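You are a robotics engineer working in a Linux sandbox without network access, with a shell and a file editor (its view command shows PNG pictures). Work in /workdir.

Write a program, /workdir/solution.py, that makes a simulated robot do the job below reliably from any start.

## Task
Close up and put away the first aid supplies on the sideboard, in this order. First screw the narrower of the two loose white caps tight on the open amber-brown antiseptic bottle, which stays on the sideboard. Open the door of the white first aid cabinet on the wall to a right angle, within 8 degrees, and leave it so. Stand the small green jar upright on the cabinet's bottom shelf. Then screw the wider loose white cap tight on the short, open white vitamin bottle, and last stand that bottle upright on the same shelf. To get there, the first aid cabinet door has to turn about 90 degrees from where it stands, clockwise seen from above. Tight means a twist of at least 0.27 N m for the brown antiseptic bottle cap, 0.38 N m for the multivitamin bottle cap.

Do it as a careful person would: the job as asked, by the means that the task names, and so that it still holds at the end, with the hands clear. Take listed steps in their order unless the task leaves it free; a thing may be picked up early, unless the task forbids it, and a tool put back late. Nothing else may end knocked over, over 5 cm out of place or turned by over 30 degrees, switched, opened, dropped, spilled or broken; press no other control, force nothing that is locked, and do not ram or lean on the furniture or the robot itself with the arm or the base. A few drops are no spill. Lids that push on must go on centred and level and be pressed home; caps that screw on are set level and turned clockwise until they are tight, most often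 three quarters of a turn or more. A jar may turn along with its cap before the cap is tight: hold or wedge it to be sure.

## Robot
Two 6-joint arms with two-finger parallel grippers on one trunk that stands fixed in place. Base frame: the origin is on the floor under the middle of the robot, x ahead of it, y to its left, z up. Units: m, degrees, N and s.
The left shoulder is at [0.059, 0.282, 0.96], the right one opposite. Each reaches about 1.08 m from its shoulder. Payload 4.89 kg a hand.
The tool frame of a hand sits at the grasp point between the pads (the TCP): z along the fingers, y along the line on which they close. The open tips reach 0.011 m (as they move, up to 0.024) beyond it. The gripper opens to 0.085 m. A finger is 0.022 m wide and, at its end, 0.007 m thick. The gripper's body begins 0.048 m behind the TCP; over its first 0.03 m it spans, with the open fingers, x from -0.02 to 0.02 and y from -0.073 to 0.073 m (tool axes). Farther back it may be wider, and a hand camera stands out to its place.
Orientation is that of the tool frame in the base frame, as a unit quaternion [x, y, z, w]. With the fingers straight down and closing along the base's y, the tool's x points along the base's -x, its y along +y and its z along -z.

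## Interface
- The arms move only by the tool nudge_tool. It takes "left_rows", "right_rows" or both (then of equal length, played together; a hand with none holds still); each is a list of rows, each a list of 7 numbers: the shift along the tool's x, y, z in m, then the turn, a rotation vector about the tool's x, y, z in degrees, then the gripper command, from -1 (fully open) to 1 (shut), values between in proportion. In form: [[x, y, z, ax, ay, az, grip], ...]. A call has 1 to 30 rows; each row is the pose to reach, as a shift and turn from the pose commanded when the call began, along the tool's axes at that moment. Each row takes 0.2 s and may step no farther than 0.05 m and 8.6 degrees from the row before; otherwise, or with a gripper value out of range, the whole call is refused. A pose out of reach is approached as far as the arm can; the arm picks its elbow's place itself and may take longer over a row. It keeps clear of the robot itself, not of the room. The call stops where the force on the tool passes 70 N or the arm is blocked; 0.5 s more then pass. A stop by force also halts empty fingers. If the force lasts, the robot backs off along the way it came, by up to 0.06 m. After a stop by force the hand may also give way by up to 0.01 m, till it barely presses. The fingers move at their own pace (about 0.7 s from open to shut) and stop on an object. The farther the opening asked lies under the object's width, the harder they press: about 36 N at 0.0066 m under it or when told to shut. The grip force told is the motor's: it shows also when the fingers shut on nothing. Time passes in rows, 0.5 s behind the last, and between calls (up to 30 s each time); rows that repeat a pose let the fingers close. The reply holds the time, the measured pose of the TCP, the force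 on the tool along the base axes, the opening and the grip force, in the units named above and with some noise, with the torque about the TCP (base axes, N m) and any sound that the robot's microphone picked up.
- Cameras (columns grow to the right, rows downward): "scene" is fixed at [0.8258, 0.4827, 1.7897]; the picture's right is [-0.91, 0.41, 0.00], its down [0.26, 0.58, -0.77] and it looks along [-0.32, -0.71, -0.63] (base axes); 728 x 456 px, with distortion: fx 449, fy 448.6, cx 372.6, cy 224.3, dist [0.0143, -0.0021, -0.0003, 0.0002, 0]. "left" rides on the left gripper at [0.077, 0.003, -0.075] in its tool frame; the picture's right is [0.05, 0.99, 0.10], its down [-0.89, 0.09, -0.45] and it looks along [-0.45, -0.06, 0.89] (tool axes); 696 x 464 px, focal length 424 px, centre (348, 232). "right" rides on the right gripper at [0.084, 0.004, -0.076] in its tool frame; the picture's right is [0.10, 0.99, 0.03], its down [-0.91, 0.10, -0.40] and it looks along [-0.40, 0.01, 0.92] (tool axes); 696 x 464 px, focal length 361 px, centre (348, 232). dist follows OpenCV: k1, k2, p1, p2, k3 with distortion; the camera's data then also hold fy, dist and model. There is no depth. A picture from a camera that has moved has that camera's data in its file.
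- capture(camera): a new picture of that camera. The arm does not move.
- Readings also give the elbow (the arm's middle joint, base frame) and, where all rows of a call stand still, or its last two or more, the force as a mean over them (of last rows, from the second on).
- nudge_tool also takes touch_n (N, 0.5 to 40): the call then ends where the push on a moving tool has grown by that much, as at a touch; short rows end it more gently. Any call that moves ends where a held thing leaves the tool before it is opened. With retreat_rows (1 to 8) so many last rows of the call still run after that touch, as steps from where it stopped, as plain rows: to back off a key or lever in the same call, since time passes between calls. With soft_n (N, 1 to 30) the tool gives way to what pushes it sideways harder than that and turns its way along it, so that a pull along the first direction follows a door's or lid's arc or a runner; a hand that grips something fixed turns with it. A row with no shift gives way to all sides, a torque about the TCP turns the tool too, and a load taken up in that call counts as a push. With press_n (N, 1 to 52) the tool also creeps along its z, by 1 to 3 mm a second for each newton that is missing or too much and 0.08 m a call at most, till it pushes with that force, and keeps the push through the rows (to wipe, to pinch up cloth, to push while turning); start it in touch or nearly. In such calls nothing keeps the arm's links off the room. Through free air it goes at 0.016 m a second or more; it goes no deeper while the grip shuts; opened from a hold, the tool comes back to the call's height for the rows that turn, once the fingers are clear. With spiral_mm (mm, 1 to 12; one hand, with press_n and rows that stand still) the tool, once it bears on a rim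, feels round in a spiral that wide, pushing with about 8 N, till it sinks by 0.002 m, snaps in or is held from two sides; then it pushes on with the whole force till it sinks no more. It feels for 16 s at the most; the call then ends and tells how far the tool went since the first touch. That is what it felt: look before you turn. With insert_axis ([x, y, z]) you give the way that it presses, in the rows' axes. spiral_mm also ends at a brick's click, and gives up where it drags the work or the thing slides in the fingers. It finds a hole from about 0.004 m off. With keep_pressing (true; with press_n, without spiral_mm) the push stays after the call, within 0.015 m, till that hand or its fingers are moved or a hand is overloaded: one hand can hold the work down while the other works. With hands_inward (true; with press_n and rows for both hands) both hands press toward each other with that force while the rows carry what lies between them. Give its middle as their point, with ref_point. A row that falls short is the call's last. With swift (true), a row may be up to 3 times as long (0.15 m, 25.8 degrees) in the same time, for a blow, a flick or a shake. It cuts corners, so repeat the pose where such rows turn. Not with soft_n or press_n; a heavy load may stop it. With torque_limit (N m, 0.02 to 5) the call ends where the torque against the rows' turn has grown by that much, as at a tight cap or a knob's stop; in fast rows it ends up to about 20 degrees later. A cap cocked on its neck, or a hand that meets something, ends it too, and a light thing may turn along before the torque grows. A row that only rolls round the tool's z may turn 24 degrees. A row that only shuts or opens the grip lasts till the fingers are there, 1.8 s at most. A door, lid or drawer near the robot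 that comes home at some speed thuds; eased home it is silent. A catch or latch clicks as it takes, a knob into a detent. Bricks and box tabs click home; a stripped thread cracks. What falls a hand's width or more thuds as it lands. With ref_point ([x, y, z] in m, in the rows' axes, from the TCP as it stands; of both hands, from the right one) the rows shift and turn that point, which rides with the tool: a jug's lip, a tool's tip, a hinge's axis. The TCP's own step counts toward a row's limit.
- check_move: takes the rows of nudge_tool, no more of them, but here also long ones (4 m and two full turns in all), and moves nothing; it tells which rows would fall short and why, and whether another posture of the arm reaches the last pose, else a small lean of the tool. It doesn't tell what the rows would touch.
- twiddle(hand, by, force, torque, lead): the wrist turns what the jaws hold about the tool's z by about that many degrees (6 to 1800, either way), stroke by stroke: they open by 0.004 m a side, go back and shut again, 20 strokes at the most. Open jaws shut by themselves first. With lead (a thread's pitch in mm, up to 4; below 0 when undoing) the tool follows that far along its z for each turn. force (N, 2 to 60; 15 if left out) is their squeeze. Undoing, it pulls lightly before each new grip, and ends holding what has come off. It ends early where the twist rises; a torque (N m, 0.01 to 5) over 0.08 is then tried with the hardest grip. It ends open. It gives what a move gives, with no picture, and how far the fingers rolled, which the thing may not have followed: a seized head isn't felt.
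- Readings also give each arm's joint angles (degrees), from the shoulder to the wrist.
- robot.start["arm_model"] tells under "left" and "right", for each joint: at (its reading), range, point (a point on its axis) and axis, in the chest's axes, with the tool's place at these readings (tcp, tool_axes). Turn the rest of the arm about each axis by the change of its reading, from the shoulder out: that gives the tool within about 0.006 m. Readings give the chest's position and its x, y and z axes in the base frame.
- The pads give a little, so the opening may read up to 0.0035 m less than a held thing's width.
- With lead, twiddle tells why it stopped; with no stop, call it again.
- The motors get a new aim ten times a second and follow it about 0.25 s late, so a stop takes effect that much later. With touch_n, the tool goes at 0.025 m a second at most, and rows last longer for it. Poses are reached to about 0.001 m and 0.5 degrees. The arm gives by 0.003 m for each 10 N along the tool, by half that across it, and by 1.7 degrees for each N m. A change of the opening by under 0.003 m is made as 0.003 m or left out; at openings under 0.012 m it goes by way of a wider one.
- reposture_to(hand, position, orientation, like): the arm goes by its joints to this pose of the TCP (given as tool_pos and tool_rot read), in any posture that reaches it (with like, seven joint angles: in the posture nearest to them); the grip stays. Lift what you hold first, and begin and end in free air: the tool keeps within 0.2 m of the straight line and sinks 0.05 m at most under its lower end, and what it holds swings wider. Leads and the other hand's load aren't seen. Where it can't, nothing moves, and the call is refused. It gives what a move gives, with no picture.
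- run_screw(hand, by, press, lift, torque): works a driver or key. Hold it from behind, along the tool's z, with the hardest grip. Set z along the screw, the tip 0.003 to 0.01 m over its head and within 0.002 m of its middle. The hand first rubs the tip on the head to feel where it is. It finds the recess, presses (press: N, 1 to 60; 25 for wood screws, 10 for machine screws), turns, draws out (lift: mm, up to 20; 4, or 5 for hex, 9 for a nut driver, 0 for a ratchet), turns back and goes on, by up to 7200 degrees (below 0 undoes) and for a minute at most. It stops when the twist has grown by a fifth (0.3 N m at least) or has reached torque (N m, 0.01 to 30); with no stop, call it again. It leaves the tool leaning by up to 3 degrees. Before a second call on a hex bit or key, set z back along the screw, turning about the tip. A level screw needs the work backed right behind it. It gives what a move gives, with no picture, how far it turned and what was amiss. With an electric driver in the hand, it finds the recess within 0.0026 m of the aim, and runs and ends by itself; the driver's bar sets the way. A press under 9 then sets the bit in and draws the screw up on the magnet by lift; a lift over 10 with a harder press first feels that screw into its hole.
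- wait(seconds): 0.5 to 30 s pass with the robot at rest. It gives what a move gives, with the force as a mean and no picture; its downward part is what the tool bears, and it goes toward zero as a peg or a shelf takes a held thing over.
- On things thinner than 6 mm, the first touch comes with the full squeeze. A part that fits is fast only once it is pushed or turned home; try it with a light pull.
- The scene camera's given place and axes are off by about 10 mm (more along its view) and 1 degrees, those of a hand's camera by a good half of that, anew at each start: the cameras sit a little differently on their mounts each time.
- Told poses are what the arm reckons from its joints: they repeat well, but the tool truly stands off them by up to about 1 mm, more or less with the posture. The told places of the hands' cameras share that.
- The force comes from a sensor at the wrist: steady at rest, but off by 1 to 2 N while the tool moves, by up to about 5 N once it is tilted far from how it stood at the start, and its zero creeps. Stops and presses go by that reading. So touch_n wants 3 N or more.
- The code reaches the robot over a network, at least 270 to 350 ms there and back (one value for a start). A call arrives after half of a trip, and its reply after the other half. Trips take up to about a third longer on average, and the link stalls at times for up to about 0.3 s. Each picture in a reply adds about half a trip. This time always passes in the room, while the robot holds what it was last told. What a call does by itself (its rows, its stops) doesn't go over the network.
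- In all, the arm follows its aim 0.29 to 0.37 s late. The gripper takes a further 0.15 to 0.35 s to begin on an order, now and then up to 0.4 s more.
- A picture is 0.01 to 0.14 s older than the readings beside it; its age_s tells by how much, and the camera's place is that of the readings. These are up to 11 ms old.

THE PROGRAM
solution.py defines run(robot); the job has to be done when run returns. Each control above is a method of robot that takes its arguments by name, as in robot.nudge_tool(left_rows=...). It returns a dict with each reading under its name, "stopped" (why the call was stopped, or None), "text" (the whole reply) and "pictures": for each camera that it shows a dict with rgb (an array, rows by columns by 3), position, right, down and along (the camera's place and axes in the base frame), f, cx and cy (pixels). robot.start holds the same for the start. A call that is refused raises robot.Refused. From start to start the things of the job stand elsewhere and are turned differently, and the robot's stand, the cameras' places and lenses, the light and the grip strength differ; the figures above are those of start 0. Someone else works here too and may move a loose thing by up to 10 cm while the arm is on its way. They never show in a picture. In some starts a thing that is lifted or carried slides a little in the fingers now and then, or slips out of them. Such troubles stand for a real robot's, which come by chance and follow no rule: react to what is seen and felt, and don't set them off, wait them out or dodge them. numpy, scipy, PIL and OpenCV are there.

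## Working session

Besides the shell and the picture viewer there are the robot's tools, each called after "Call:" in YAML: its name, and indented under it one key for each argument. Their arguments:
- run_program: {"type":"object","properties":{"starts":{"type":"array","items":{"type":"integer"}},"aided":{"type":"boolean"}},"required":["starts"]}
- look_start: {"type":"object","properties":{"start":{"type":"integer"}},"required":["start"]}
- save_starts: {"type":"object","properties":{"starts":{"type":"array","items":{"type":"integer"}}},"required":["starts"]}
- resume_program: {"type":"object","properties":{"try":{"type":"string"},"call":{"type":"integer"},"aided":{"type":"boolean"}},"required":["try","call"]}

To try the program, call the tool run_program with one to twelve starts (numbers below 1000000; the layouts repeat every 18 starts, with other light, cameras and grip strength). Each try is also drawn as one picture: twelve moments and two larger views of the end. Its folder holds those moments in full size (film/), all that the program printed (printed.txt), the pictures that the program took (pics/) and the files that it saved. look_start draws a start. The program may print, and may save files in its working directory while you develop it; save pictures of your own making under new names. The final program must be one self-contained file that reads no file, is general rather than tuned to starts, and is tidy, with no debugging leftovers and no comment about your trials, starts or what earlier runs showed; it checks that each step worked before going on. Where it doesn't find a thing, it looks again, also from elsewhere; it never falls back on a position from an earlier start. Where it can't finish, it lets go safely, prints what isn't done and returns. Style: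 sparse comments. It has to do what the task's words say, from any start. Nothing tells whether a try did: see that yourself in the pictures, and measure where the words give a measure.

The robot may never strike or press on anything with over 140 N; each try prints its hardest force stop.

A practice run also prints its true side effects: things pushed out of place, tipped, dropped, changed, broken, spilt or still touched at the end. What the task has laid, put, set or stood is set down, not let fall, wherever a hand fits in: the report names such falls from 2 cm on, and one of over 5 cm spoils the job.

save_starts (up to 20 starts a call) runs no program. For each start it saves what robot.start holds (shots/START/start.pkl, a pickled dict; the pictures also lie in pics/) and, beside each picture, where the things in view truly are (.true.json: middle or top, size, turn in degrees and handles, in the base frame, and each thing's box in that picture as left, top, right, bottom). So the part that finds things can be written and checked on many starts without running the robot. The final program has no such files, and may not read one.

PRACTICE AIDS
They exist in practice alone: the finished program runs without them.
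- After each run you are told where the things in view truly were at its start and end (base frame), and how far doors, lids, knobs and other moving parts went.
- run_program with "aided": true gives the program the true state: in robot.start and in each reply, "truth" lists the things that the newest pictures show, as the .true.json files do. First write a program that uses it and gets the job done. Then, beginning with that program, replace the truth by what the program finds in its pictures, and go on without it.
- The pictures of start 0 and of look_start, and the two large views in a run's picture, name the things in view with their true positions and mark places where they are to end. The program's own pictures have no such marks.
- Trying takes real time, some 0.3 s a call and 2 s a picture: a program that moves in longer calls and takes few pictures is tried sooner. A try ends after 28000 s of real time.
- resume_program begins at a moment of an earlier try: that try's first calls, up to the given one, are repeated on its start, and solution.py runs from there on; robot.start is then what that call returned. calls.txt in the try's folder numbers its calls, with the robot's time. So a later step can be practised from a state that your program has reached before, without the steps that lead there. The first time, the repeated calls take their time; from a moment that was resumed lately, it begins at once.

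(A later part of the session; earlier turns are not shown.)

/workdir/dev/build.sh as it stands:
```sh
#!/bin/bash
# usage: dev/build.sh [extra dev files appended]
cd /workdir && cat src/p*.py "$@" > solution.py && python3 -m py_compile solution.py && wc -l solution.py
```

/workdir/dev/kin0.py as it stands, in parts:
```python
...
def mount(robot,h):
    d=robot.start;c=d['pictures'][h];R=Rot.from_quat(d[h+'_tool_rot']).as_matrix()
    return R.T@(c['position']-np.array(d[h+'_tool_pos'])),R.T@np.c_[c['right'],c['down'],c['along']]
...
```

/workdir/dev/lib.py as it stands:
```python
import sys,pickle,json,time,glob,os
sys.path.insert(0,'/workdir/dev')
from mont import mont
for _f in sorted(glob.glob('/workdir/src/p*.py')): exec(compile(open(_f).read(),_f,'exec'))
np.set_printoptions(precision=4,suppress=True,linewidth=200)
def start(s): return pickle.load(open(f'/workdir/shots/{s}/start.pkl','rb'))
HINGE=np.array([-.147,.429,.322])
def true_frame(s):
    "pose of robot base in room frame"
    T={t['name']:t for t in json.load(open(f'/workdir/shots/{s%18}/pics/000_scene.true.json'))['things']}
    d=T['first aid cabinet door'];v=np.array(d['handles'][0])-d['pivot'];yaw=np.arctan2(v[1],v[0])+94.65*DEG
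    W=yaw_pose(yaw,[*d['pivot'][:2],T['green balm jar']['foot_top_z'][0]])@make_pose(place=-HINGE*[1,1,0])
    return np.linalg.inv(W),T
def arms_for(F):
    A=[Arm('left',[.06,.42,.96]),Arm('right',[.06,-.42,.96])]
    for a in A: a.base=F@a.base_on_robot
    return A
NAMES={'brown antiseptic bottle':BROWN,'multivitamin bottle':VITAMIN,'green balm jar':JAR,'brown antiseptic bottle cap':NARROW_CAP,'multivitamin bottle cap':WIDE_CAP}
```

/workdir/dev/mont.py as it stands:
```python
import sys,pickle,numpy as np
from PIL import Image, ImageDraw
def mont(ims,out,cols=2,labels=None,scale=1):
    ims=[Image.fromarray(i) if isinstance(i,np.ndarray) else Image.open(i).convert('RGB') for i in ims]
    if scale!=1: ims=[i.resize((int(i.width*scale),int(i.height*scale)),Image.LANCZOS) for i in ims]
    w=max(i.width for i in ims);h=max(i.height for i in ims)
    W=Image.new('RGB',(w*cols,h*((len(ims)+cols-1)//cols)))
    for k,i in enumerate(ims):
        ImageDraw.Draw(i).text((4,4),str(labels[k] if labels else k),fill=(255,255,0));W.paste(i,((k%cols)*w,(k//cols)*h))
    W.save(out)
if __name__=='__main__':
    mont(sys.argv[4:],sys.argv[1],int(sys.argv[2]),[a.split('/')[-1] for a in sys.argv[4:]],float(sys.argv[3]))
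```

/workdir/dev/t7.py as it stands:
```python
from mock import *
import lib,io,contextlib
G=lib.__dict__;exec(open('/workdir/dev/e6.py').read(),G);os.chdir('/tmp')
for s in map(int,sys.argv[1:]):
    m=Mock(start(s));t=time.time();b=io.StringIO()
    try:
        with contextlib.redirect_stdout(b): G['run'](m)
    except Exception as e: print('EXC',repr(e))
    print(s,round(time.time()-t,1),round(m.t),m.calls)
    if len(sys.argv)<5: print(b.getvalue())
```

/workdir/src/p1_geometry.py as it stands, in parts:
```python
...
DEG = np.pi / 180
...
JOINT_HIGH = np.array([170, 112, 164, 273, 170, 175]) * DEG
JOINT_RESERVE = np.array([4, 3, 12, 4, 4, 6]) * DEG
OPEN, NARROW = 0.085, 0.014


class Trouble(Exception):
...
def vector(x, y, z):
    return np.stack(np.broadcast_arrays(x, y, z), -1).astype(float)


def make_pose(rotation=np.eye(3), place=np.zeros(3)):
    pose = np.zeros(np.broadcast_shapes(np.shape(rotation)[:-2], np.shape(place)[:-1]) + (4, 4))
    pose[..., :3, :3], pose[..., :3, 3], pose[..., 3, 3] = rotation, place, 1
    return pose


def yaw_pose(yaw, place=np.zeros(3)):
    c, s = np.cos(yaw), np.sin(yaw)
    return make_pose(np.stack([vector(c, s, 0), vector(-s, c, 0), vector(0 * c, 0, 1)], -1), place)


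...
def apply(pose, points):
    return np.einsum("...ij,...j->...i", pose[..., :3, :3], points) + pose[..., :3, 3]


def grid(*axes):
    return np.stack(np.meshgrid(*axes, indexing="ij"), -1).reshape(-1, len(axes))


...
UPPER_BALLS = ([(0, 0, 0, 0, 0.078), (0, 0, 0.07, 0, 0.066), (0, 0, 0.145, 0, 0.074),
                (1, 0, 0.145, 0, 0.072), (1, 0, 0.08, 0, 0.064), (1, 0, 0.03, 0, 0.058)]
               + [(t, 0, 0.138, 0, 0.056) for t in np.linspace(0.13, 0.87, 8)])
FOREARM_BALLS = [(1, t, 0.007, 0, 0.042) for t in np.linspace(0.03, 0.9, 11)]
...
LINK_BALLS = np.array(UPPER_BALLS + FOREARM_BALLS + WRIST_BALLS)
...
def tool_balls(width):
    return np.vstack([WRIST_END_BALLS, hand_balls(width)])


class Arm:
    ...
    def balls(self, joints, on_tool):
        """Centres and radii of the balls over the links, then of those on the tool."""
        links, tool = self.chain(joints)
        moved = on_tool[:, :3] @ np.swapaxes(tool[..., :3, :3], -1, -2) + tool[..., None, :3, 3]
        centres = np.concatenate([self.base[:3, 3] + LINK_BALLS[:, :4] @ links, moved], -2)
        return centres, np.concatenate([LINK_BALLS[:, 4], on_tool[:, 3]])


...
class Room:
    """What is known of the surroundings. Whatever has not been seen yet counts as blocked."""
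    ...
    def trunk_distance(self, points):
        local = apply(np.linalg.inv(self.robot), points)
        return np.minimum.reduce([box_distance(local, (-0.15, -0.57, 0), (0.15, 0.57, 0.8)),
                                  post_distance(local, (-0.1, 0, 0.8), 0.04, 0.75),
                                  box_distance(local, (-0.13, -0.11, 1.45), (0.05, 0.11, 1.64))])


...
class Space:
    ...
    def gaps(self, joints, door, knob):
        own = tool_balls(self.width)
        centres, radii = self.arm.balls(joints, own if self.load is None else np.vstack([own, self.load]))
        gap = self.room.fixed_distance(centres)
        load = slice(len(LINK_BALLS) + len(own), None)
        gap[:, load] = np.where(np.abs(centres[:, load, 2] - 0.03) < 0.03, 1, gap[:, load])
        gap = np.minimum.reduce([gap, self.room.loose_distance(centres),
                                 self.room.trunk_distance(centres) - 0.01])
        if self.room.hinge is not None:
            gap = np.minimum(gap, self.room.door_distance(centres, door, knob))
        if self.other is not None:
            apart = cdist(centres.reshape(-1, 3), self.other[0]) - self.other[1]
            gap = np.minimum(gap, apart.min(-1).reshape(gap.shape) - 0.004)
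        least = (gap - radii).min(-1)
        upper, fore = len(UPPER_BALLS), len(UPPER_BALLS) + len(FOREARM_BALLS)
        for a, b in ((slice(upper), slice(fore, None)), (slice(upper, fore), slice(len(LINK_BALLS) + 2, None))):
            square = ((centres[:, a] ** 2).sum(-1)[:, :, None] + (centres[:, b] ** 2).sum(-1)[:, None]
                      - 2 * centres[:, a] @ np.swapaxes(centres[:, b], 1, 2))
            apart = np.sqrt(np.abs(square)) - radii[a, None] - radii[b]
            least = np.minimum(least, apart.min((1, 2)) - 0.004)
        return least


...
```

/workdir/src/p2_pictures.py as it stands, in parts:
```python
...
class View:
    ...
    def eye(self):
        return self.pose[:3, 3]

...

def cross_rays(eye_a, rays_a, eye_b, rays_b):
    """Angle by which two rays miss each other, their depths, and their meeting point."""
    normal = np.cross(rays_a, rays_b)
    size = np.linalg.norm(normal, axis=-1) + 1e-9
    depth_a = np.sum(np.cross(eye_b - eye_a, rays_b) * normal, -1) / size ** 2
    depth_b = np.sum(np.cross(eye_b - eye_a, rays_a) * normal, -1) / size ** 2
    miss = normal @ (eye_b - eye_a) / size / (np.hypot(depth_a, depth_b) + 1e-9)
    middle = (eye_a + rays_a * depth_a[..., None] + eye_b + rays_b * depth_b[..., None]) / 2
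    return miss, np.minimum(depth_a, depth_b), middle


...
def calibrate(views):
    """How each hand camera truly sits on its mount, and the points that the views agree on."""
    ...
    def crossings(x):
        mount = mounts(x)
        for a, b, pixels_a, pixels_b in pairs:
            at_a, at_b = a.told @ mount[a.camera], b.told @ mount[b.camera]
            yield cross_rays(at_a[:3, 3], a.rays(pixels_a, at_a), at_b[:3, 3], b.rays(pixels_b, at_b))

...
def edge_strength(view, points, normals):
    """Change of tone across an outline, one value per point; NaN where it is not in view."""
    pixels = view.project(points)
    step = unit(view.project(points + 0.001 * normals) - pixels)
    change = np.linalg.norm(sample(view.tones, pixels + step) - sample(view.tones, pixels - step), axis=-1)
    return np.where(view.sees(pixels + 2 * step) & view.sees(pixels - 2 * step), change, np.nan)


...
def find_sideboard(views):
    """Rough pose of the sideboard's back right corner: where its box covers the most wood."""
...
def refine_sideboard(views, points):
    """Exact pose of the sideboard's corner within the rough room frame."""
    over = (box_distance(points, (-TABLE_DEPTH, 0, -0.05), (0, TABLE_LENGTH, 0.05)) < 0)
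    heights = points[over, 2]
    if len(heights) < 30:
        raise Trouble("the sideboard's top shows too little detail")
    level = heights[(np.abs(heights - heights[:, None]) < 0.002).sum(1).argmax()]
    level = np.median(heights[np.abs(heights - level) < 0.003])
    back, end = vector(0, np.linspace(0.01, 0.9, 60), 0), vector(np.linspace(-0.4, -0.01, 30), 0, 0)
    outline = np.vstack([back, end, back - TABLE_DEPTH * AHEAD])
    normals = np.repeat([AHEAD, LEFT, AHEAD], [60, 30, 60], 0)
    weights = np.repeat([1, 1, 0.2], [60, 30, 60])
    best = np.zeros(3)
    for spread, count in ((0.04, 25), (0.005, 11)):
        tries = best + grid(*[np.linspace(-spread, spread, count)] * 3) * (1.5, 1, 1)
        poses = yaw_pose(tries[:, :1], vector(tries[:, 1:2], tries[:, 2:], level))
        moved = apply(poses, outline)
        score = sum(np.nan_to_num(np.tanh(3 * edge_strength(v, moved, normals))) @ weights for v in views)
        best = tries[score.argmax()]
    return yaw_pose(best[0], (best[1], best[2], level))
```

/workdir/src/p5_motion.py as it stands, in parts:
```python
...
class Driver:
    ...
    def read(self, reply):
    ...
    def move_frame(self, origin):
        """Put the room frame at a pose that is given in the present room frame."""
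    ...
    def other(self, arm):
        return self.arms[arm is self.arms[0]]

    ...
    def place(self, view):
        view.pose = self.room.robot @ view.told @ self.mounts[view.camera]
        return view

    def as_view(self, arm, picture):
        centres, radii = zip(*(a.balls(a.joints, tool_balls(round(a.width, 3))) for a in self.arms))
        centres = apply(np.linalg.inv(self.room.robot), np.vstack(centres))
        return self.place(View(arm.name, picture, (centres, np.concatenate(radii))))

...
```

```bash
cd /workdir/dev && python3 - <<'E'
from lib import *
import re,collections
o=pickle.load(open('../runs/011_start6/g.pkl','rb'));print(len(o))
c=collections.Counter(re.sub(r'-?\d+(\.\d+)?','N',t)[:330] for _,_,t in o)
for k,v in c.most_common(14): print(v,k.replace('\n',' / '))
E
```

```text
400
220 every row is in reach
9 right hand would fall short: row N, N, N, N, N (row N: the arm would meet the robot's body; short by N m and N degrees; no clear posture reaches the last pose from here; it does with the tool turned by [N, N, N] degrees about the base axes)
7 right hand would fall short: row N, N, N, N, N, N (row N: the arm would meet the robot's body; short by N m and N degrees; no clear posture reaches the last pose from here; it does with the tool turned by [N, N, N] degrees about the base axes)
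6 left hand would fall short: row N, N, N, N, N (row N: the arm would meet the robot's body; short by N m and N degrees; no clear posture reaches the last pose from here; it does with the tool turned by [N, N, N] degrees about the base axes)
4 left hand would fall short: row N, N, N, N, N, N, N, N, N, N, N, N, N (row N: the arm would meet the robot's body; short by N m and N degrees; no clear posture reaches the last pose from here; it does with the tool turned by [N, N, N] degrees about the base axes)
4 right hand would fall short: row N, N, N, N, N, N, N, N, N, N, N, N, N, N, N (row N: the arm would meet the other arm; short by N m and N degrees; another posture of the arm reaches the last pose)
4 right hand would fall short: row N, N, N, N, N, N, N (row N: the arm would meet the robot's body; short by N m and N degrees; another posture of the arm reaches the last pose)
4 right hand would fall short: row N, N, N (row N: the arm would meet the robot's body; short by N m and N degrees; another posture of the arm reaches the last pose)
3 left hand would fall short: row N (row N: the arm would meet the robot's body; short by N m and N degrees; no clear posture reaches the last pose from here; it does with the tool turned by [N, N, N] degrees about the base axes)
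3 left hand would fall short: row N, N, N, N, N, N, N, N, N, N, N, N (row N: the arm would meet the robot's body; short by N m and N degrees; another posture of the arm reaches the last pose)
3 right hand would fall short: row N, N (row N: the arm would meet the robot's body; short by N m and N degrees; no clear posture reaches the last pose from here; it does with the tool turned by [N, N, N] degrees about the base axes)
3 left hand would fall short: row N, N, N, N, N, N, N, N, N, N, N, N, N, N (row N: the arm would meet the robot's body; short by N m and N degrees; another posture of the arm reaches the last pose)
3 left hand would fall short: row N, N (row N: the arm would meet the robot's body; short by N m and N degrees; no clear posture reaches the last pose from here; it does with the tool turned by [N, N, N] degrees about the base axes)
3 right hand would fall short: row N, N, N (row N: the arm would meet the robot's body; short by N m and N degrees; no clear posture reaches the last pose from here; it does with the tool turned by [N, N, N] degrees about the base axes)
```

```bash
cd /workdir/dev && cat > t9.py <<'E'
from lib import *
import re,collections
o=pickle.load(open('../runs/011_start6/g.pkl','rb'))
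st=start(6);A={a.name:a for a in arms_for(np.eye(4))}
for n,a in A.items(): a.joints=np.delete(st[n+'_joint angles'],2)*DEG
room=Room(np.eye(4))
def parts(n,q):
    a=A[n];b=A['left' if n=='right' else 'right'];c,r=a.balls(q,tool_balls(OPEN));oc,orr=b.balls(b.joints,tool_balls(OPEN))
    U,Fo,L=len(UPPER_BALLS),len(UPPER_BALLS)+len(FOREARM_BALLS),len(LINK_BALLS)
    D=cdist(c,c)-r-r[:,None];t=room.trunk_distance(c)-r
    return np.array([D[:U,Fo:].min(),D[U:Fo,L+2:].min(),D[Fo:Fo+3,L+4:].min(),t[3:].min(),(cdist(c,oc)-orr-r[:,None]).min()]),c[3+t[3:].argmin()]
bad=[];ok=[]
for n,Q,t in o:
    m=re.search(r'short: row (\d+).*?\(row \d+: ([^;]*);',t);k=int(m[1])-1 if m else 30
    for q in Q[:k]: ok.append(parts(n,q)[0])
    if m: bad.append((m[2],n,Q[k],*parts(n,Q[k])))
ok=np.array(ok);print('ok min',ok.min(0),np.percentile(ok,.3,axis=0))
print(collections.Counter(b[0] for b in bad))
bad.sort(key=lambda b:-b[3].min())
for b in bad[:22]: print(b[0][-14:],b[1][0],(b[2]/DEG).round(),b[3].round(3),b[4].round(2))
for j in range(5): print(j,np.sort([b[3][j] for b in bad if b[3].argmin()==j]).round(3)[::-1][:16])
E
python3 t9.py
```

```text
ok min [-0.0076 -0.0424 -0.0375 -0.0678 -0.0388] [ 0.0262 -0.0231 -0.0162 -0.0346  0.0179]
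Counter({"the arm would meet the robot's body": 134, 'the arm would meet the other arm': 46})
 the other arm r [  71.   10.  102.  129.  138. -105.] [0.259 0.081 0.039 0.085 0.031] [0.07 0.02 1.23]
 the other arm r [ 51.  23.  63.   6.  25. -54.] [0.208 0.114 0.094 0.061 0.027] [ 0.05 -0.2   1.35]
 the other arm r [ 80.  14.  90.  18. 124.  49.] [0.185 0.031 0.046 0.047 0.023] [0.01 0.08 1.29]
 the other arm r [  56.   37.   31.   14.   39. -126.] [0.209 0.112 0.09  0.083 0.021] [ 0.08 -0.13  1.3 ]
e robot's body r [ 27.  52.  87. 150. 154. -86.] [0.263 0.061 0.021 0.138 0.336] [ 0.04 -0.28  0.99]
e robot's body r [-75.  39. 105.  15. 139.  48.] [0.175 0.019 0.028 0.153 0.533] [ 0.2  -0.42  1.  ]
e robot's body l [-120.   -5.  136.  121.  147. -109.] [0.153 0.062 0.019 0.161 0.543] [0.18 0.48 1.02]
e robot's body r [-11.  53.  85.  31. 149. -95.] [0.263 0.018 0.023 0.137 0.427] [ 0.13 -0.29  0.99]
e robot's body r [-116.   30.  121.   11.  133. -135.] [0.092 0.017 0.04  0.129 0.567] [-0.05 -0.63  0.93]
e robot's body l [-127.   17.   65.  135.  147. -110.] [0.26  0.062 0.017 0.157 0.543] [0.16 0.52 1.01]
e robot's body l [-75.  11.  43. 102. 151. -98.] [0.256 0.054 0.017 0.163 0.524] [0.2  0.39 1.01]
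e robot's body r [  77.  -17.  117.  133.  149. -104.] [0.228 0.061 0.016 0.018 0.141] [-0.01 -0.05  1.36]
e robot's body l [-21.  40.  45.  11. 135.  47.] [0.187 0.016 0.036 0.146 0.414] [0.14 0.3  1.  ]
e robot's body r [ 69.  15. 102.  87. 155. -88.] [0.255 0.048 0.016 0.103 0.022] [-0.04 -0.27  1.37]
e robot's body l [ 25. -32.  93. 152. 148.  67.] [0.264 0.061 0.016 0.089 0.419] [0.09 0.24 1.61]
e robot's body r [-102.   47.   73.  246.  147.   28.] [0.178 0.016 0.021 0.145 0.567] [ 0.19 -0.49  1.  ]
e robot's body l [-21.  20.  82.  10. 135.  46.] [0.185 0.016 0.038 0.156 0.414] [0.13 0.3  1.01]
e robot's body l [-54. -40. 113.  38. 153. -95.] [0.225 0.02  0.016 0.052 0.258] [0.02 0.11 1.29]
e robot's body l [-135.  -16.   72.   94.  151.   81.] [0.255 0.05  0.015 0.158 0.516] [0.17 0.51 1.01]
e robot's body r [-143.   40.   91.  167.  147.   48.] [0.268 0.057 0.015 0.146 0.567] [ 0.11 -0.55  1.  ]
e robot's body l [ -97.   48.   47.  107.  147. -120.] [0.256 0.057 0.014 0.145 0.543] [0.19 0.48 1.  ]
e robot's body r [ 49.   1.  58. 191. 150.  75.] [0.257 0.052 0.014 0.025 0.287] [ 0.12 -0.12  1.66]
0 [-0.003 -0.017 -0.017]
1 [0.019 0.018 0.017 0.016 0.016 0.016 0.014 0.012 0.012 0.012 0.011 0.01  0.01  0.009 0.009 0.009]
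2 [0.021 0.019 0.017 0.017 0.016 0.016 0.016 0.016 0.015 0.015 0.014 0.014 0.014 0.014 0.013 0.013]
3 [ 0.002  0.    -0.002 -0.005 -0.008 -0.008 -0.009 -0.009 -0.009 -0.009 -0.01  -0.012 -0.012 -0.012 -0.013 -0.013]
4 [ 0.031  0.027  0.023  0.021  0.013  0.004  0.003 -0.002 -0.003 -0.005 -0.006 -0.006 -0.008 -0.01  -0.011 -0.012]
```

```bash
cd /workdir/dev && cat >> t9.py <<'E'
print()
U,Fo,L=len(UPPER_BALLS),len(UPPER_BALLS)+len(FOREARM_BALLS),len(LINK_BALLS)
def nm(i): return 'U%d'%i if i<U else 'F%d'%(i-U) if i<Fo else 'W%d'%(i-Fo) if i<L else str(tool_balls(OPEN)[i-L].round(3))
for b in [b for b in bad if 'other' in b[0]][:14]:
    a=A[b[1]];bb=A['left' if b[1]=='right' else 'right'];c,r=a.balls(b[2],tool_balls(OPEN));oc,orr=bb.balls(bb.joints,tool_balls(OPEN))
    D=cdist(c,oc)-orr-r[:,None];i,j=np.unravel_index(D.argmin(),D.shape);print(D.min().round(3),nm(i),nm(j))
print('min q5 of wrist-limited',sorted((b[2][4]/DEG).round() for b in bad if b[3].argmin()==2)[:5])
E
python3 t9.py | tail -16
```

```text
0.031 [ 0.     0.    -0.258  0.049] U12
0.027 [-0.008  0.046  0.007  0.004] U12
0.023 W3 U3
0.021 [ 0.008 -0.046  0.007  0.004] U11
0.013 [ 0.     0.    -0.258  0.049] U2
0.005 [ 0.     0.    -0.258  0.049] U13
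0.004 [ 0.     0.    -0.258  0.049] U12
0.003 W3 U2
0.003 [ 0.     0.    -0.258  0.049] U3
-0.002 [ 0.     0.062 -0.04   0.015] U2
-0.003 [ 0.     0.    -0.258  0.049] U3
-0.005 [ 0.     0.    -0.258  0.049] [ 0.     0.056 -0.09   0.016]
-0.006 [ 0.     0.    -0.258  0.049] U3
-0.006 [ 0.     0.    -0.258  0.049] [ 0.08   0.    -0.099  0.02 ]
min q5 of wrist-limited [np.float64(147.0), np.float64(147.0), np.float64(147.0), np.float64(147.0), np.float64(147.0)]
```

```bash
cd /workdir && python3 - <<'E'
s=open('src/p1_geometry.py').read()
s=s.replace("JOINT_RESERVE = np.array([4, 3, 12, 4, 4, 6]) * DEG","JOINT_RESERVE = np.array([4, 3, 12, 4, 26, 6]) * DEG")
s=s.replace('''            apart = cdist(centres.reshape(-1, 3), self.other[0]) - self.other[1]
            gap = np.minimum(gap, apart.min(-1).reshape(gap.shape) - 0.004)
''','''            apart = cdist(centres.reshape(-1, 3), self.other[0]).reshape(gap.shape + (-1,)) - self.other[1]
            apart[:, len(LINK_BALLS):, len(LINK_BALLS):] += GUARD
            gap = np.minimum(gap, apart.min(-1) - GUARD - 0.004)
''')
s=s.replace("least = np.minimum(least, apart.min((1, 2)) - 0.004)","least = np.minimum(least, 2 * (apart.min((1, 2)) - 0.02))")
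s=s.replace("OPEN, NARROW = 0.085, 0.014\n","OPEN, NARROW = 0.085, 0.014\nGUARD = 0.026  # the controller keeps this far from the other arm's links\n")
open('src/p1_geometry.py','w').write(s)
E
cd dev;  python3 t7.py $(seq 0 19) 24 26 28 44 | tr '\n' '|'; cd ..; dev/build.sh dev/e6.py
```

```text
0 3.1 75 16|1 1.9 64 15|2 1.9 60 14|3 1.9 62 14|4 2.0 60 14|5 2.0 59 14|6 3.5 79 18|7 4.2 85 18|8 2.0 61 14|9 2.1 62 15|10 3.4 76 17|11 2.3 66 15|12 2.0 63 15|13 1.9 59 14|14 2.2 62 14|15 2.0 62 14|16 1.9 58 14|17 2.1 61 14|18 2.8 83 19|19 1.9 61 14|24 3.6 78 18|26 1.9 62 14|28 3.4 78 17|44 1.9 62 14|854 solution.py
```

Call:
run_program:
  starts: [6,9,10,11,12,13,14,15,16,17]
  aided: true

```text
start 6: the program ran to its end; ended at 95 s after 28 calls; force stops 0; side effects: none; picture: runs/012_start6/film.png
truly, at the start (base frame, m): brown antiseptic bottle middle [0.718, 0.515, 0.873], turned -124.0 degrees; first aid cabinet door middle [0.661, 0.541, 1.357], turned to 0.0 degrees (shut 0.0, open 105.0); green balm jar middle [0.482, 0.54, 0.832], turned 129.0 degrees; multivitamin bottle middle [0.5, 0.364, 0.855], turned 74.0 degrees
truly, at the end (base frame, m): brown antiseptic bottle middle [0.718, 0.515, 0.873], turned -124.0 degrees; first aid cabinet door middle [0.661, 0.541, 1.357], turned to 0.0 degrees (shut 0.0, open 105.0); green balm jar middle [0.482, 0.54, 0.832], turned 129.0 degrees; multivitamin bottle middle [0.5, 0.364, 0.855], turned 74.0 degrees; balm jar lid middle [0.482, 0.54, 0.854], turned 129.0 degrees; teaspoon middle [0.351, 0.665, 0.814], turned -3.0 degrees; surface cleaner bottle trigger middle [0.622, 0.745, 0.987], turned to -0.0 degrees (shut 0.0, open 20.0); lid middle [0.56, 0.812, 1.017], turned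 -39.0 degrees; tumbler middle [0.46, 0.748, 0.853], turned -11.0 degrees; surface cleaner bottle middle [0.639, 0.719, 0.919], turned -57.0 degrees; multivitamin bottle cap middle [0.609, 0.361, 0.816], turned 135.0 degrees; tumbler middle [0.205, 0.756, 0.853], turned -57.0 degrees; water bottle middle [0.56, 0.812, 0.914], turned -39.0 degrees; lid middle [0.755, 0.588, 0.937], turned -65.0 degrees; brown antiseptic bottle cap middle [0.693, 0.448, 0.815], turned 84.0 degrees
truly, parts that move: first aid cabinet door turns from 0 (shut) to 105 (open) degrees: 0 at the start, 0 to 0 on the way, 0 at the end; second socket switch turns from -7 (shut) to 7 (open) degrees: 7 at the start, 7 to 7 on the way, 7 at the end; surface cleaner bottle trigger turns from 0 (shut) to 20 (open) degrees: -0 at the start, -0 to -0 on the way, -0 at the end; kitchen scale tare button slides from 0 (shut) to 2 (open) mm: -0 at the start, -0 to -0 on the way, -0 at the end

start 9: the program ran to its end; ended at 72 s after 25 calls; force stops 0; side effects: none; picture: runs/012_start9/film.png
truly, at the start (base frame, m): brown antiseptic bottle middle [0.759, -0.104, 0.864], turned 61.0 degrees; first aid cabinet door middle [0.804, -0.131, 1.348], turned to 0.0 degrees (shut 0.0, open 105.0); green balm jar middle [0.642, 0.058, 0.823], turned 66.0 degrees; multivitamin bottle middle [0.733, -0.275, 0.846], turned 176.0 degrees
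truly, at the end (base frame, m): brown antiseptic bottle middle [0.759, -0.104, 0.864], turned 61.0 degrees; first aid cabinet door middle [0.804, -0.131, 1.348], turned to 0.0 degrees (shut 0.0, open 105.0); green balm jar middle [0.642, 0.058, 0.823], turned 66.0 degrees; multivitamin bottle middle [0.733, -0.275, 0.846], turned 176.0 degrees; lid middle [0.883, 0.192, 1.008], turned -98.0 degrees; surface cleaner bottle trigger middle [0.899, 0.073, 0.979], turned to -0.0 degrees (shut 0.0, open 20.0); balm jar lid middle [0.642, 0.058, 0.845], turned 66.0 degrees; surface cleaner bottle middle [0.874, 0.055, 0.911], turned -145.0 degrees; tumbler middle [0.745, 0.158, 0.844], turned -98.0 degrees; water bottle middle [0.883, 0.192, 0.905], turned -98.0 degrees; lid middle [0.882, -0.116, 0.928], turned -158.0 degrees; teaspoon middle [0.644, 0.2, 0.806], turned -69.0 degrees; tumbler middle [0.701, 0.3, 0.844], turned -99.0 degrees; medicine bottle middle [0.882, -0.116, 0.866], turned -158.0 degrees; multivitamin bottle cap middle [0.615, -0.159, 0.807], turned 118.0 degrees; measuring jug middle [0.893, 0.326, 0.871], turned -146.0 degrees
truly, parts that move: first aid cabinet door turns from 0 (shut) to 105 (open) degrees: 0 at the start, 0 to 0 on the way, 0 at the end; kitchen scale tare button slides from 0 (shut) to 2 (open) mm: -0 at the start, -0 to -0 on the way, -0 at the end; surface cleaner bottle trigger turns from 0 (shut) to 20 (open) degrees: -0 at the start, -0 to -0 on the way, -0 at the end

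start 10: the program ran to its end; ended at 96 s after 27 calls; force stops 0; side effects: none; picture: runs/012_start10/film.png
truly, at the start (base frame, m): brown antiseptic bottle middle [0.574, 0.656, 0.874], turned -99.0 degrees; first aid cabinet door middle [0.63, 0.618, 1.357], turned to 0.0 degrees (shut 0.0, open 105.0); green balm jar middle [0.402, 0.61, 0.833], turned 143.0 degrees; multivitamin bottle middle [0.503, 0.48, 0.856], turned 45.0 degrees
truly, at the end (base frame, m): brown antiseptic bottle middle [0.574, 0.656, 0.874], turned -99.0 degrees; first aid cabinet door middle [0.63, 0.618, 1.357], turned to 0.0 degrees (shut 0.0, open 105.0); green balm jar middle [0.402, 0.61, 0.833], turned 143.0 degrees; multivitamin bottle middle [0.503, 0.48, 0.856], turned 45.0 degrees; balm jar lid middle [0.402, 0.61, 0.855], turned 143.0 degrees; teaspoon middle [0.278, 0.629, 0.815], turned -48.0 degrees; lid middle [0.443, 0.885, 1.018], turned 2.0 degrees; surface cleaner bottle trigger middle [0.561, 0.821, 0.988], turned to -0.0 degrees (shut 0.0, open 20.0); tumbler middle [0.367, 0.824, 0.854], turned 4.0 degrees; multivitamin bottle cap middle [0.556, 0.442, 0.817], turned 164.0 degrees; tumbler middle [0.234, 0.822, 0.854], turned -14.0 degrees; surface cleaner bottle middle [0.554, 0.792, 0.92], turned -105.0 degrees; water bottle middle [0.443, 0.885, 0.914], turned 2.0 degrees; lid middle [0.688, 0.675, 0.937], turned -78.0 degrees; brown antiseptic bottle cap middle [0.646, 0.529, 0.816], turned 166.0 degrees
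truly, parts that move: first aid cabinet door turns from 0 (shut) to 105 (open) degrees: 0 at the start, 0 to 0 on the way, 0 at the end; kitchen scale tare button slides from 0 (shut) to 2 (open) mm: -0 at the start, -0 to -0 on the way, -0 at the end; surface cleaner bottle trigger turns from 0 (shut) to 20 (open) degrees: -0 at the start, -0 to -0 on the way, -0 at the end

start 11: the program ran to its end; ended at 78 s after 25 calls; force stops 0; side effects: none; picture: runs/012_start11/film.png
truly, at the start (base frame, m): brown antiseptic bottle middle [0.805, 0.063, 0.859], turned -22.0 degrees; first aid cabinet door middle [0.815, -0.075, 1.343], turned to 0.0 degrees (shut 0.0, open 105.0); green balm jar middle [0.68, 0.047, 0.818], turned 82.0 degrees; multivitamin bottle middle [0.71, -0.073, 0.841], turned -47.0 degrees
truly, at the end (base frame, m): brown antiseptic bottle middle [0.805, 0.063, 0.859], turned -22.0 degrees; first aid cabinet door middle [0.815, -0.075, 1.343], turned to 0.0 degrees (shut 0.0, open 105.0); green balm jar middle [0.68, 0.047, 0.818], turned 82.0 degrees; multivitamin bottle middle [0.71, -0.073, 0.841], turned -47.0 degrees; surface cleaner bottle trigger middle [0.908, 0.097, 0.973], turned to -0.0 degrees (shut 0.0, open 20.0); lid middle [0.925, 0.205, 1.003], turned -37.0 degrees; balm jar lid middle [0.68, 0.047, 0.84], turned 82.0 degrees; vitamin D bottle middle [0.888, -0.079, 1.323], turned -95.0 degrees; tumbler middle [0.74, 0.213, 0.839], turned -66.0 degrees; surface cleaner bottle middle [0.917, 0.068, 0.906], turned -72.0 degrees; water bottle middle [0.925, 0.205, 0.9], turned -37.0 degrees; teaspoon middle [0.59, 0.264, 0.8], turned -88.0 degrees; lid middle [0.904, -0.093, 0.923],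 turned -153.0 degrees; tumbler middle [0.727, 0.364, 0.839], turned -107.0 degrees; medicine bottle middle [0.904, -0.093, 0.861], turned -153.0 degrees; multivitamin bottle cap middle [0.66, -0.159, 0.802], turned 35.0 degrees
truly, parts that move: first aid cabinet door turns from 0 (shut) to 105 (open) degrees: 0 at the start, 0 to 0 on the way, 0 at the end; kitchen scale tare button slides from 0 (shut) to 2 (open) mm: -0 at the start, -0 to -0 on the way, -0 at the end; surface cleaner bottle trigger turns from 0 (shut) to 20 (open) degrees: -0 at the start, -0 to -0 on the way, -0 at the end

start 12: the program ran to its end; ended at 71 s after 25 calls; force stops 0; side effects: none; picture: runs/012_start12/film.png
truly, at the start (base frame, m): brown antiseptic bottle middle [0.825, 0.081, 0.865], turned 75.0 degrees; first aid cabinet door middle [0.833, -0.114, 1.349], turned to 0.0 degrees (shut 0.0, open 105.0); green balm jar middle [0.699, 0.028, 0.824], turned 79.0 degrees; multivitamin bottle middle [0.618, 0.061, 0.847], turned 21.0 degrees
truly, at the end (base frame, m): brown antiseptic bottle middle [0.825, 0.081, 0.865], turned 75.0 degrees; first aid cabinet door middle [0.833, -0.114, 1.349], turned to 0.0 degrees (shut 0.0, open 105.0); green balm jar middle [0.699, 0.028, 0.824], turned 79.0 degrees; multivitamin bottle middle [0.618, 0.061, 0.847], turned 21.0 degrees; surface cleaner bottle trigger middle [0.91, 0.05, 0.979], turned to -0.0 degrees (shut 0.0, open 20.0); lid middle [0.942, 0.165, 1.009], turned -73.0 degrees; balm jar lid middle [0.699, 0.028, 0.846], turned 79.0 degrees; tumbler middle [0.798, 0.187, 0.845], turned -69.0 degrees; teaspoon middle [0.716, 0.177, 0.806], turned -109.0 degrees; vitamin D bottle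 middle [0.905, -0.122, 1.328], turned -98.0 degrees; water bottle middle [0.942, 0.165, 0.905], turned -73.0 degrees; surface cleaner bottle middle [0.929, 0.026, 0.911], turned -53.0 degrees; white tablet middle [0.626, 0.052, 0.805], turned -165.0 degrees; white tablet middle [0.618, 0.061, 0.805], turned -165.0 degrees; white tablet middle [0.615, 0.049, 0.805], turned -165.0 degrees; white tablet middle [0.607, 0.058, 0.805], turned -165.0 degrees
truly, parts that move: first aid cabinet door turns from 0 (shut) to 105 (open) degrees: 0 at the start, 0 to 0 on the way, 0 at the end; kitchen scale tare button slides from 0 (shut) to 2 (open) mm: -0 at the start, -0 to -0 on the way, -0 at the end; surface cleaner bottle trigger turns from 0 (shut) to 20 (open) degrees: -0 at the start, -0 to -0 on the way, -0 at the end

start 13: the program ran to its end; ended at 70 s after 24 calls; force stops 0; side effects: none; picture: runs/012_start13/film.png
truly, at the start (base frame, m): brown antiseptic bottle middle [0.818, 0.018, 0.871], turned -98.0 degrees; first aid cabinet door middle [0.851, -0.1, 1.354], turned to 0.0 degrees (shut 0.0, open 105.0); green balm jar middle [0.723, 0.023, 0.83], turned 100.0 degrees; multivitamin bottle middle [0.636, -0.104, 0.853], turned -142.0 degrees
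truly, at the end (base frame, m): brown antiseptic bottle middle [0.818, 0.018, 0.871], turned -98.0 degrees; first aid cabinet door middle [0.851, -0.1, 1.354], turned to 0.0 degrees (shut 0.0, open 105.0); green balm jar middle [0.723, 0.023, 0.83], turned 100.0 degrees; multivitamin bottle middle [0.636, -0.104, 0.853], turned -142.0 degrees; lid middle [0.945, 0.17, 1.015], turned -117.0 degrees; surface cleaner bottle trigger middle [0.945, 0.071, 0.985], turned to -0.0 degrees (shut 0.0, open 20.0); balm jar lid middle [0.723, 0.023, 0.852], turned 100.0 degrees; tumbler middle [0.771, 0.18, 0.851], turned -54.0 degrees; water bottle middle [0.945, 0.17, 0.911], turned -117.0 degrees; surface cleaner bottle middle [0.951, 0.041, 0.917], turned -79.0 degrees; teaspoon middle [0.651, 0.17, 0.812], turned -64.0 degrees; lid middle [0.941, -0.13, 0.934], turned -113.0 degrees; medicine bottle middle [0.941, -0.13, 0.873], turned -113.0 degrees; multivitamin bottle cap middle [0.694, -0.185, 0.814], turned 47.0 degrees
truly, parts that move: first aid cabinet door turns from 0 (shut) to 105 (open) degrees: 0 at the start, 0 to 0 on the way, 0 at the end; kitchen scale tare button slides from 0 (shut) to 2 (open) mm: -0 at the start, -0 to -0 on the way, -0 at the end; surface cleaner bottle trigger turns from 0 (shut) to 20 (open) degrees: -0 at the start, -0 to -0 on the way, -0 at the end

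start 14: the program ran to its end; ended at 74 s after 25 calls; force stops 0; side effects: none; picture: runs/012_start14/film.png
truly, at the start (base frame, m): brown antiseptic bottle middle [0.829, 0.068, 0.862], turned -175.0 degrees; first aid cabinet door middle [0.817, -0.148, 1.345], turned to 0.0 degrees (shut 0.0, open 105.0); green balm jar middle [0.685, 0.0, 0.821], turned 76.0 degrees; multivitamin bottle middle [0.64, -0.147, 0.844], turned -38.0 degrees
truly, at the end (base frame, m): brown antiseptic bottle middle [0.829, 0.068, 0.862], turned -175.0 degrees; first aid cabinet door middle [0.817, -0.148, 1.345], turned to 0.0 degrees (shut 0.0, open 105.0); green balm jar middle [0.685, 0.0, 0.821], turned 76.0 degrees; multivitamin bottle middle [0.64, -0.147, 0.844], turned -38.0 degrees; surface cleaner bottle trigger middle [0.894, 0.019, 0.976], turned to -0.0 degrees (shut 0.0, open 20.0); lid middle [0.927, 0.11, 1.006], turned -70.0 degrees; balm jar lid middle [0.685, 0.0, 0.843], turned 76.0 degrees; teaspoon middle [0.653, 0.154, 0.803], turned -57.0 degrees; tumbler middle [0.758, 0.205, 0.842], turned -119.0 degrees; water bottle middle [0.927, 0.11, 0.902], turned -70.0 degrees; surface cleaner bottle middle [0.909, -0.008, 0.908], turned -60.0 degrees; lid middle [0.908, -0.185, 0.925], turned -63.0 degrees; tumbler middle [0.709, 0.339, 0.842], turned -120.0 degrees
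truly, parts that move: first aid cabinet door turns from 0 (shut) to 105 (open) degrees: 0 at the start, 0 to 0 on the way, 0 at the end; kitchen scale tare button slides from 0 (shut) to 2 (open) mm: -0 at the start, -0 to -0 on the way, -0 at the end; surface cleaner bottle trigger turns from 0 (shut) to 20 (open) degrees: -0 at the start, -0 to -0 on the way, -0 at the end

start 15: the program ran to its end; ended at 72 s after 24 calls; force stops 0; side effects: none; picture: runs/012_start15/film.png
truly, at the start (base frame, m): brown antiseptic bottle middle [0.823, 0.173, 0.872], turned -75.0 degrees; first aid cabinet door middle [0.89, -0.069, 1.356], turned to 0.0 degrees (shut 0.0, open 105.0); green balm jar middle [0.738, 0.088, 0.831], turned 72.0 degrees; multivitamin bottle middle [0.684, -0.217, 0.854], turned -14.0 degrees
truly, at the end (base frame, m): brown antiseptic bottle middle [0.823, 0.173, 0.872], turned -75.0 degrees; first aid cabinet door middle [0.89, -0.069, 1.356], turned to 0.0 degrees (shut 0.0, open 105.0); green balm jar middle [0.738, 0.088, 0.831], turned 72.0 degrees; multivitamin bottle middle [0.684, -0.217, 0.854], turned -14.0 degrees; surface cleaner bottle trigger middle [0.949, 0.144, 0.987], turned to -0.0 degrees (shut 0.0, open 20.0); lid middle [0.971, 0.236, 1.016], turned -116.0 degrees; balm jar lid middle [0.738, 0.088, 0.853], turned 72.0 degrees; surface cleaner bottle middle [0.957, 0.115, 0.919], turned -75.0 degrees; lid middle [0.958, -0.061, 0.936], turned -141.0 degrees; water bottle middle [0.971, 0.236, 0.913], turned -116.0 degrees; tumbler middle [0.86, 0.298, 0.852], turned -112.0 degrees; teaspoon middle [0.666, 0.264, 0.813], turned -95.0 degrees; medicine bottle middle [0.958, -0.061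, 0.874], turned -141.0 degrees; brown antiseptic bottle cap middle [0.824, -0.115, 0.814], turned 39.0 degrees; multivitamin bottle cap middle [0.711, -0.124, 0.815], turned 52.0 degrees; measuring jug middle [0.962, 0.373, 0.879], turned -67.0 degrees
truly, parts that move: first aid cabinet door turns from 0 (shut) to 105 (open) degrees: 0 at the start, 0 to 0 on the way, 0 at the end; kitchen scale tare button slides from 0 (shut) to 2 (open) mm: -0 at the start, -0 to -0 on the way, -0 at the end; surface cleaner bottle trigger turns from 0 (shut) to 20 (open) degrees: -0 at the start, -0 to -0 on the way, -0 at the end

start 16: the program ran to its end; ended at 67 s after 24 calls; force stops 0; side effects: none; picture: runs/012_start16/film.png
truly, at the start (base frame, m): brown antiseptic bottle middle [0.82, 0.174, 0.861], turned 102.0 degrees; first aid cabinet door middle [0.827, -0.061, 1.345], turned to 0.0 degrees (shut 0.0, open 105.0); green balm jar middle [0.671, 0.061, 0.82], turned 90.0 degrees; multivitamin bottle middle [0.713, -0.265, 0.843], turned 134.0 degrees
truly, at the end (base frame, m): brown antiseptic bottle middle [0.82, 0.174, 0.861], turned 102.0 degrees; first aid cabinet door middle [0.827, -0.061, 1.345], turned to 0.0 degrees (shut 0.0, open 105.0); green balm jar middle [0.671, 0.061, 0.82], turned 90.0 degrees; multivitamin bottle middle [0.713, -0.265, 0.843], turned 134.0 degrees; surface cleaner bottle trigger middle [0.879, 0.111, 0.975], turned to -0.0 degrees (shut 0.0, open 20.0); lid middle [0.909, 0.233, 1.005], turned -22.0 degrees; balm jar lid middle [0.671, 0.061, 0.842], turned 90.0 degrees; surface cleaner bottle middle [0.897, 0.087, 0.907], turned -54.0 degrees; tumbler middle [0.734, 0.285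, 0.841], turned -147.0 degrees; water bottle middle [0.909, 0.233, 0.901], turned -22.0 degrees; teaspoon middle [0.62, 0.231, 0.802], turned -133.0 degrees; lid middle [0.912, -0.079, 0.924], turned -134.0 degrees; tumbler middle [0.639, 0.394, 0.841], turned -80.0 degrees; medicine bottle middle [0.912, -0.079, 0.863], turned -134.0 degrees; measuring jug middle [0.801, 0.435, 0.867], turned -121.0 degrees
truly, parts that move: first aid cabinet door turns from 0 (shut) to 105 (open) degrees: 0 at the start, 0 to 0 on the way, 0 at the end; kitchen scale tare button slides from 0 (shut) to 2 (open) mm: -0 at the start, -0 to -0 on the way, -0 at the end; surface cleaner bottle trigger turns from 0 (shut) to 20 (open) degrees: -0 at the start, -0 to -0 on the way, -0 at the end

start 17: the program ran to its end; ended at 72 s after 24 calls; force stops 0; side effects: none; picture: runs/012_start17/film.png
truly, at the start (base frame, m): brown antiseptic bottle middle [0.914, -0.272, 0.87], turned -56.0 degrees; first aid cabinet door middle [0.85, -0.126, 1.354], turned to 0.0 degrees (shut 0.0, open 105.0); green balm jar middle [0.705, 0.036, 0.829], turned 89.0 degrees; multivitamin bottle middle [0.678, -0.044, 0.852], turned 74.0 degrees
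truly, at the end (base frame, m): brown antiseptic bottle middle [0.914, -0.272, 0.87], turned -56.0 degrees; first aid cabinet door middle [0.85, -0.126, 1.354], turned to 0.0 degrees (shut 0.0, open 105.0); green balm jar middle [0.705, 0.036, 0.829], turned 89.0 degrees; multivitamin bottle middle [0.678, -0.044, 0.852], turned 74.0 degrees; surface cleaner bottle trigger middle [0.951, 0.058, 0.984], turned to -0.0 degrees (shut 0.0, open 20.0); lid middle [0.949, 0.182, 1.014], turned -84.0 degrees; balm jar lid middle [0.705, 0.036, 0.851], turned 89.0 degrees; surface cleaner bottle middle [0.923, 0.046, 0.916], turned -157.0 degrees; teaspoon middle [0.702, 0.154, 0.811], turned -91.0 degrees; lid middle [0.909, -0.126, 0.934], turned -138.0 degrees; tumbler middle [0.795, 0.236, 0.85], turned -96.0 degrees; water bottle middle [0.949, 0.182, 0.911], turned -84.0 degrees; medicine bottle middle [0.909, -0.126, 0.872], turned -138.0 degrees; multivitamin bottle cap middle [0.669, -0.186, 0.813], turned 59.0 degrees; brown antiseptic bottle cap middle [0.786, -0.187, 0.812], turned 105.0 degrees
truly, parts that move: first aid cabinet door turns from 0 (shut) to 105 (open) degrees: 0 at the start, 0 to 0 on the way, 0 at the end; kitchen scale tare button slides from 0 (shut) to 2 (open) mm: -0 at the start, -0 to -0 on the way, -0 at the end; surface cleaner bottle trigger turns from 0 (shut) to 20 (open) degrees: -0 at the start, -0 to -0 on the way, -0 at the end
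```

```bash
cd /workdir
cat >> dev/lib.py <<'E'
def survey_file(s): return f'/workdir/runs/{"012" if s==6 or s>8 else "010"}_start{s}/shots.pkl'
class Stub:
    def __init__(s,st): s.start=st
def load(f,cls=None):
    st,shots=pickle.load(open(f,'rb'))[:2];d=(cls or Driver)(Stub(st));d.move_frame(find_sideboard(d.views));d.truth={}
    for p in shots:
        d.read(p['read']);d.views.append(d.as_view(d.arms[p['cam']=='right'],p));d.truth.update(p['truth'])
    d.shots=shots
    return d
def exact_frame(d):
    T=d.truth;x=T['first aid cabinet door'];v=np.array(x['handles'][0])-x['pivot'];yaw=np.arctan2(v[1],v[0])+(94.65+x['now'])*DEG
    return np.linalg.inv(yaw_pose(yaw,[*x['pivot'][:2],T['brown antiseptic bottle']['foot_top_z'][0]])@make_pose(place=-HINGE*[1,1,0]))
E
python3 - <<'E'
s=open('/workdir/src/p2_pictures.py').read()
s=s.replace("at_a, at_b = a.told @ mount[a.camera], b.told @ mount[b.camera]","at_a, at_b = a.pose @ mount[a.camera], b.pose @ mount[b.camera]")
s=s.replace("for spread, count in ((0.04, 25), (0.005, 11)):","for spread, count in ((0.06, 31), (0.005, 11)):")
open('/workdir/src/p2_pictures.py','w').write(s)
E
cd dev; cat > t10.py <<'E'
from lib import *
for s in range(18):
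    d=load(survey_file(s));t=time.time();m,pts=calibrate(d.views[2:]);t1=time.time()-t
    d.mounts=m;[d.place(v) for v in d.views];t=time.time()
    d.move_frame(refine_sideboard(d.views[2:],pts));E=d.room.robot@np.linalg.inv(exact_frame(d))
    print(s,round(t1,1),round(time.time()-t,1),len(pts),(apply(E,np.array([0,.3,0]))-[0,.3,0])*1e3,round(E[1,0]/DEG,2),m['left'][:3,3]*1e3,m['right'][:3,3]*1e3,flush=True)
    pickle.dump((m,d.room.robot),open(f'/tmp/cal{s}.pkl','wb'))
E
python3 t10.py
```

```text
0 2.5 8.5 811 [ 0.1806 -2.2994 -0.5527] 0.3 [-5.9616  4.9082 -5.8117] [3.963  2.6787 4.2518]
1 2.7 8.1 1149 [ 0.56   -1.4676  0.7922] 0.32 [ 2.8052 -4.4812  0.5039] [-4.7457 -0.3084 -2.6894]
2 2.7 8.2 1013 [ 0.311  -2.2959 -0.5167] 0.39 [-9.0306  0.5458  1.4713] [ 0.8451 -4.5534 18.6143]
3 2.3 8.1 1021 [-1.1715  0.0517  0.1653] 0.06 [7.7787 0.3136 9.5325] [-0.4663 -3.044  -3.3833]
4 2.4 8.1 1002 [ 0.1356 -2.5044  0.0416] 0.43 [-4.458   2.6205 -9.1434] [-0.2595 -4.9078  2.8767]
5 2.3 8.2 1510 [ 0.1579 -0.7796  1.5557] 0.25 [-2.8365  0.6246 -8.5531] [ 5.8855 -1.875  -6.9523]
6 2.6 8.1 1214 [-0.7513 -0.4473 -0.3958] 0.44 [ 2.012   0.3591 -1.5388] [ 4.1734  5.5205 -1.7547]
7 2.2 8.0 1688 [-1.3331 -2.5711  0.5694] 0.32 [-7.7051  0.8552 -8.6453] [-0.0534 -1.6556 -7.0578]
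8 2.4 8.2 1533 [-0.3661 -0.0356  0.4634] 0.27 [-1.6712  0.3389 -4.5308] [-3.2059 -0.9027 12.6746]
9 3.0 8.6 854 [ 0.4326 -1.5627 -0.2886] 0.34 [-2.9819 -6.5441  9.3901] [ 0.7424 -2.9547 13.4981]
10 2.4 8.2 1004 [ 0.6849 -1.3447  0.9215] 0.18 [ -1.9984   8.8551 -15.5434] [-2.3813 -1.2895 11.6452]
11 2.8 8.1 792 [ 0.2224 -0.1515  0.3388] 0.21 [ 12.4183  -0.9324 -10.6434] [2.3704 3.061  2.1362]
12 2.5 8.4 2229 [ 0.5206 -0.472   0.0611] 0.54 [-0.9378 -7.6877 -6.4675] [-0.4763  0.2603 11.7184]
13 2.8 8.3 2391 [ 0.5987 -1.3809  0.7705] 0.13 [-1.5112  0.6293  5.1465] [2.3003 4.8874 0.303 ]
14 2.5 8.1 3185 [-0.2266 -1.0753 -0.0294] 0.42 [-1.9316  2.9127 -2.6666] [1.1445 0.204  4.2611]
15 2.5 7.6 2740 [-0.1488 -0.351   0.9411] 0.28 [  0.8818  -7.0413 -15.0333] [-0.2178 -1.2735 -4.0654]
16 2.3 7.5 914 [-0.6289 -1.4971 -0.9284] 0.32 [-1.4235  2.8009 -4.3992] [ 7.7497 -2.7651  5.3483]
17 2.4 7.8 1465 [ 1.0677 -2.7115 -0.4829] 0.24 [ -0.3332  -4.2963 -13.4402] [ 2.0354 -2.6889  4.4114]
```

```bash
cd /workdir && python3 - <<'E'
s=open('/workdir/src/p2_pictures.py').read()
a=s.index("    best = np.zeros(3)\n    for spread");
s=s[:a]+'''
    def score(tries):
        moved = apply(yaw_pose(tries[:, :1], vector(tries[:, 1:2], tries[:, 2:], level)), outline)
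        return sum(np.nan_to_num(np.tanh(3 * edge_strength(v, moved, normals))) @ weights for v in views)

    yaw, x, y = scan(score, np.zeros(3), ((0.09, 0.06, 0), 0.003), ((0, 0, 0.07), 0.002),
                     ((0.004, 0.003, 0.003), 0.001))
    return yaw_pose(yaw, (x, y, level))
'''
s=s.replace('''def cross_rays(''','''def scan(score, best, *stages):
    """Best parameters on ever finer grids; each stage gives the spreads and the step."""
    for spreads, step in stages:
        tries = best + grid(*[np.arange(-spread, spread + step / 2, step) for spread in spreads])
        best = tries[np.argmax(score(tries))]
    return best


def cross_rays(''')
open('/workdir/src/p2_pictures.py','w').write(s)
E
cd dev; python3 t10.py | cut -d'[' -f1,2 | tr '\n' '|'
cat >> lib.py <<'E'
def survey(s,cls=None):
    d=load(survey_file(s),cls);m,R=pickle.load(open(f'/tmp/cal{s}.pkl','rb'));d.mounts=m;d.move_frame(d.room.robot@np.linalg.inv(R));d.views=d.views[2:]
    d.true={NAMES[n]:apply(R,np.array(t['centre']))*[1,1,0] for n,t in d.truth.items() if n in NAMES}
    return d
E
python3 - <<'E'
from lib import *
ims=[]
for s in range(18):
    st,sh=pickle.load(open(survey_file(s),'rb'));ims.append(sh[2 if s%2 else 8]['rgb'][::-1,::-1])
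mont(ims,'../view/a.png',4,None,.55)
E
```

```text
0 2.5 0.6 811 [ 0.0317 -2.2994 -0.5527] 0.33 |1 2.7 0.7 1149 [ 0.4107 -1.4674  0.7922] 0.35 |2 2.6 0.6 1013 [ 0.311  -2.2959 -0.5167] 0.39 |3 2.2 0.6 1021 [-1.3215  0.0511  0.1653] 0.09 |4 2.5 0.6 1002 [-0.1619 -2.5044  0.0416] 0.48 |5 2.2 0.6 1510 [ 0.3075 -0.7797  1.5557] 0.22 |6 2.4 0.6 1214 [-0.901  -0.4477 -0.3958] 0.47 |7 2.2 0.6 1688 [-1.3331 -2.5711  0.5694] 0.32 |8 2.4 0.6 1533 [-0.5161 -0.0358  0.4634] 0.3 |9 2.7 0.6 854 [-0.0181 -0.5624 -0.2886] 0.43 |10 2.2 0.6 1004 [ 0.2854 -1.4256  0.9215] 0.07 |11 2.8 0.7 792 [ 0.2224 -0.1515  0.3388] 0.21 |12 2.7 0.6 2229 [ 0.4132 -1.4688  0.0611] 0.37 |13 2.7 0.6 2391 [ 0.4494 -1.3806  0.7705] 0.16 |14 2.4 0.7 3185 [-0.1803 -1.0714 -0.0294] 0.22 |15 2.7 0.6 2740 [ 0.001  -0.3509  0.9411] 0.25 |16 2.3 0.7 914 [-0.4796 -1.4968 -0.9284] 0.29 |17 2.7 0.6 1465 [ 1.365  -2.7127 -0.4829] 0.18 |
```

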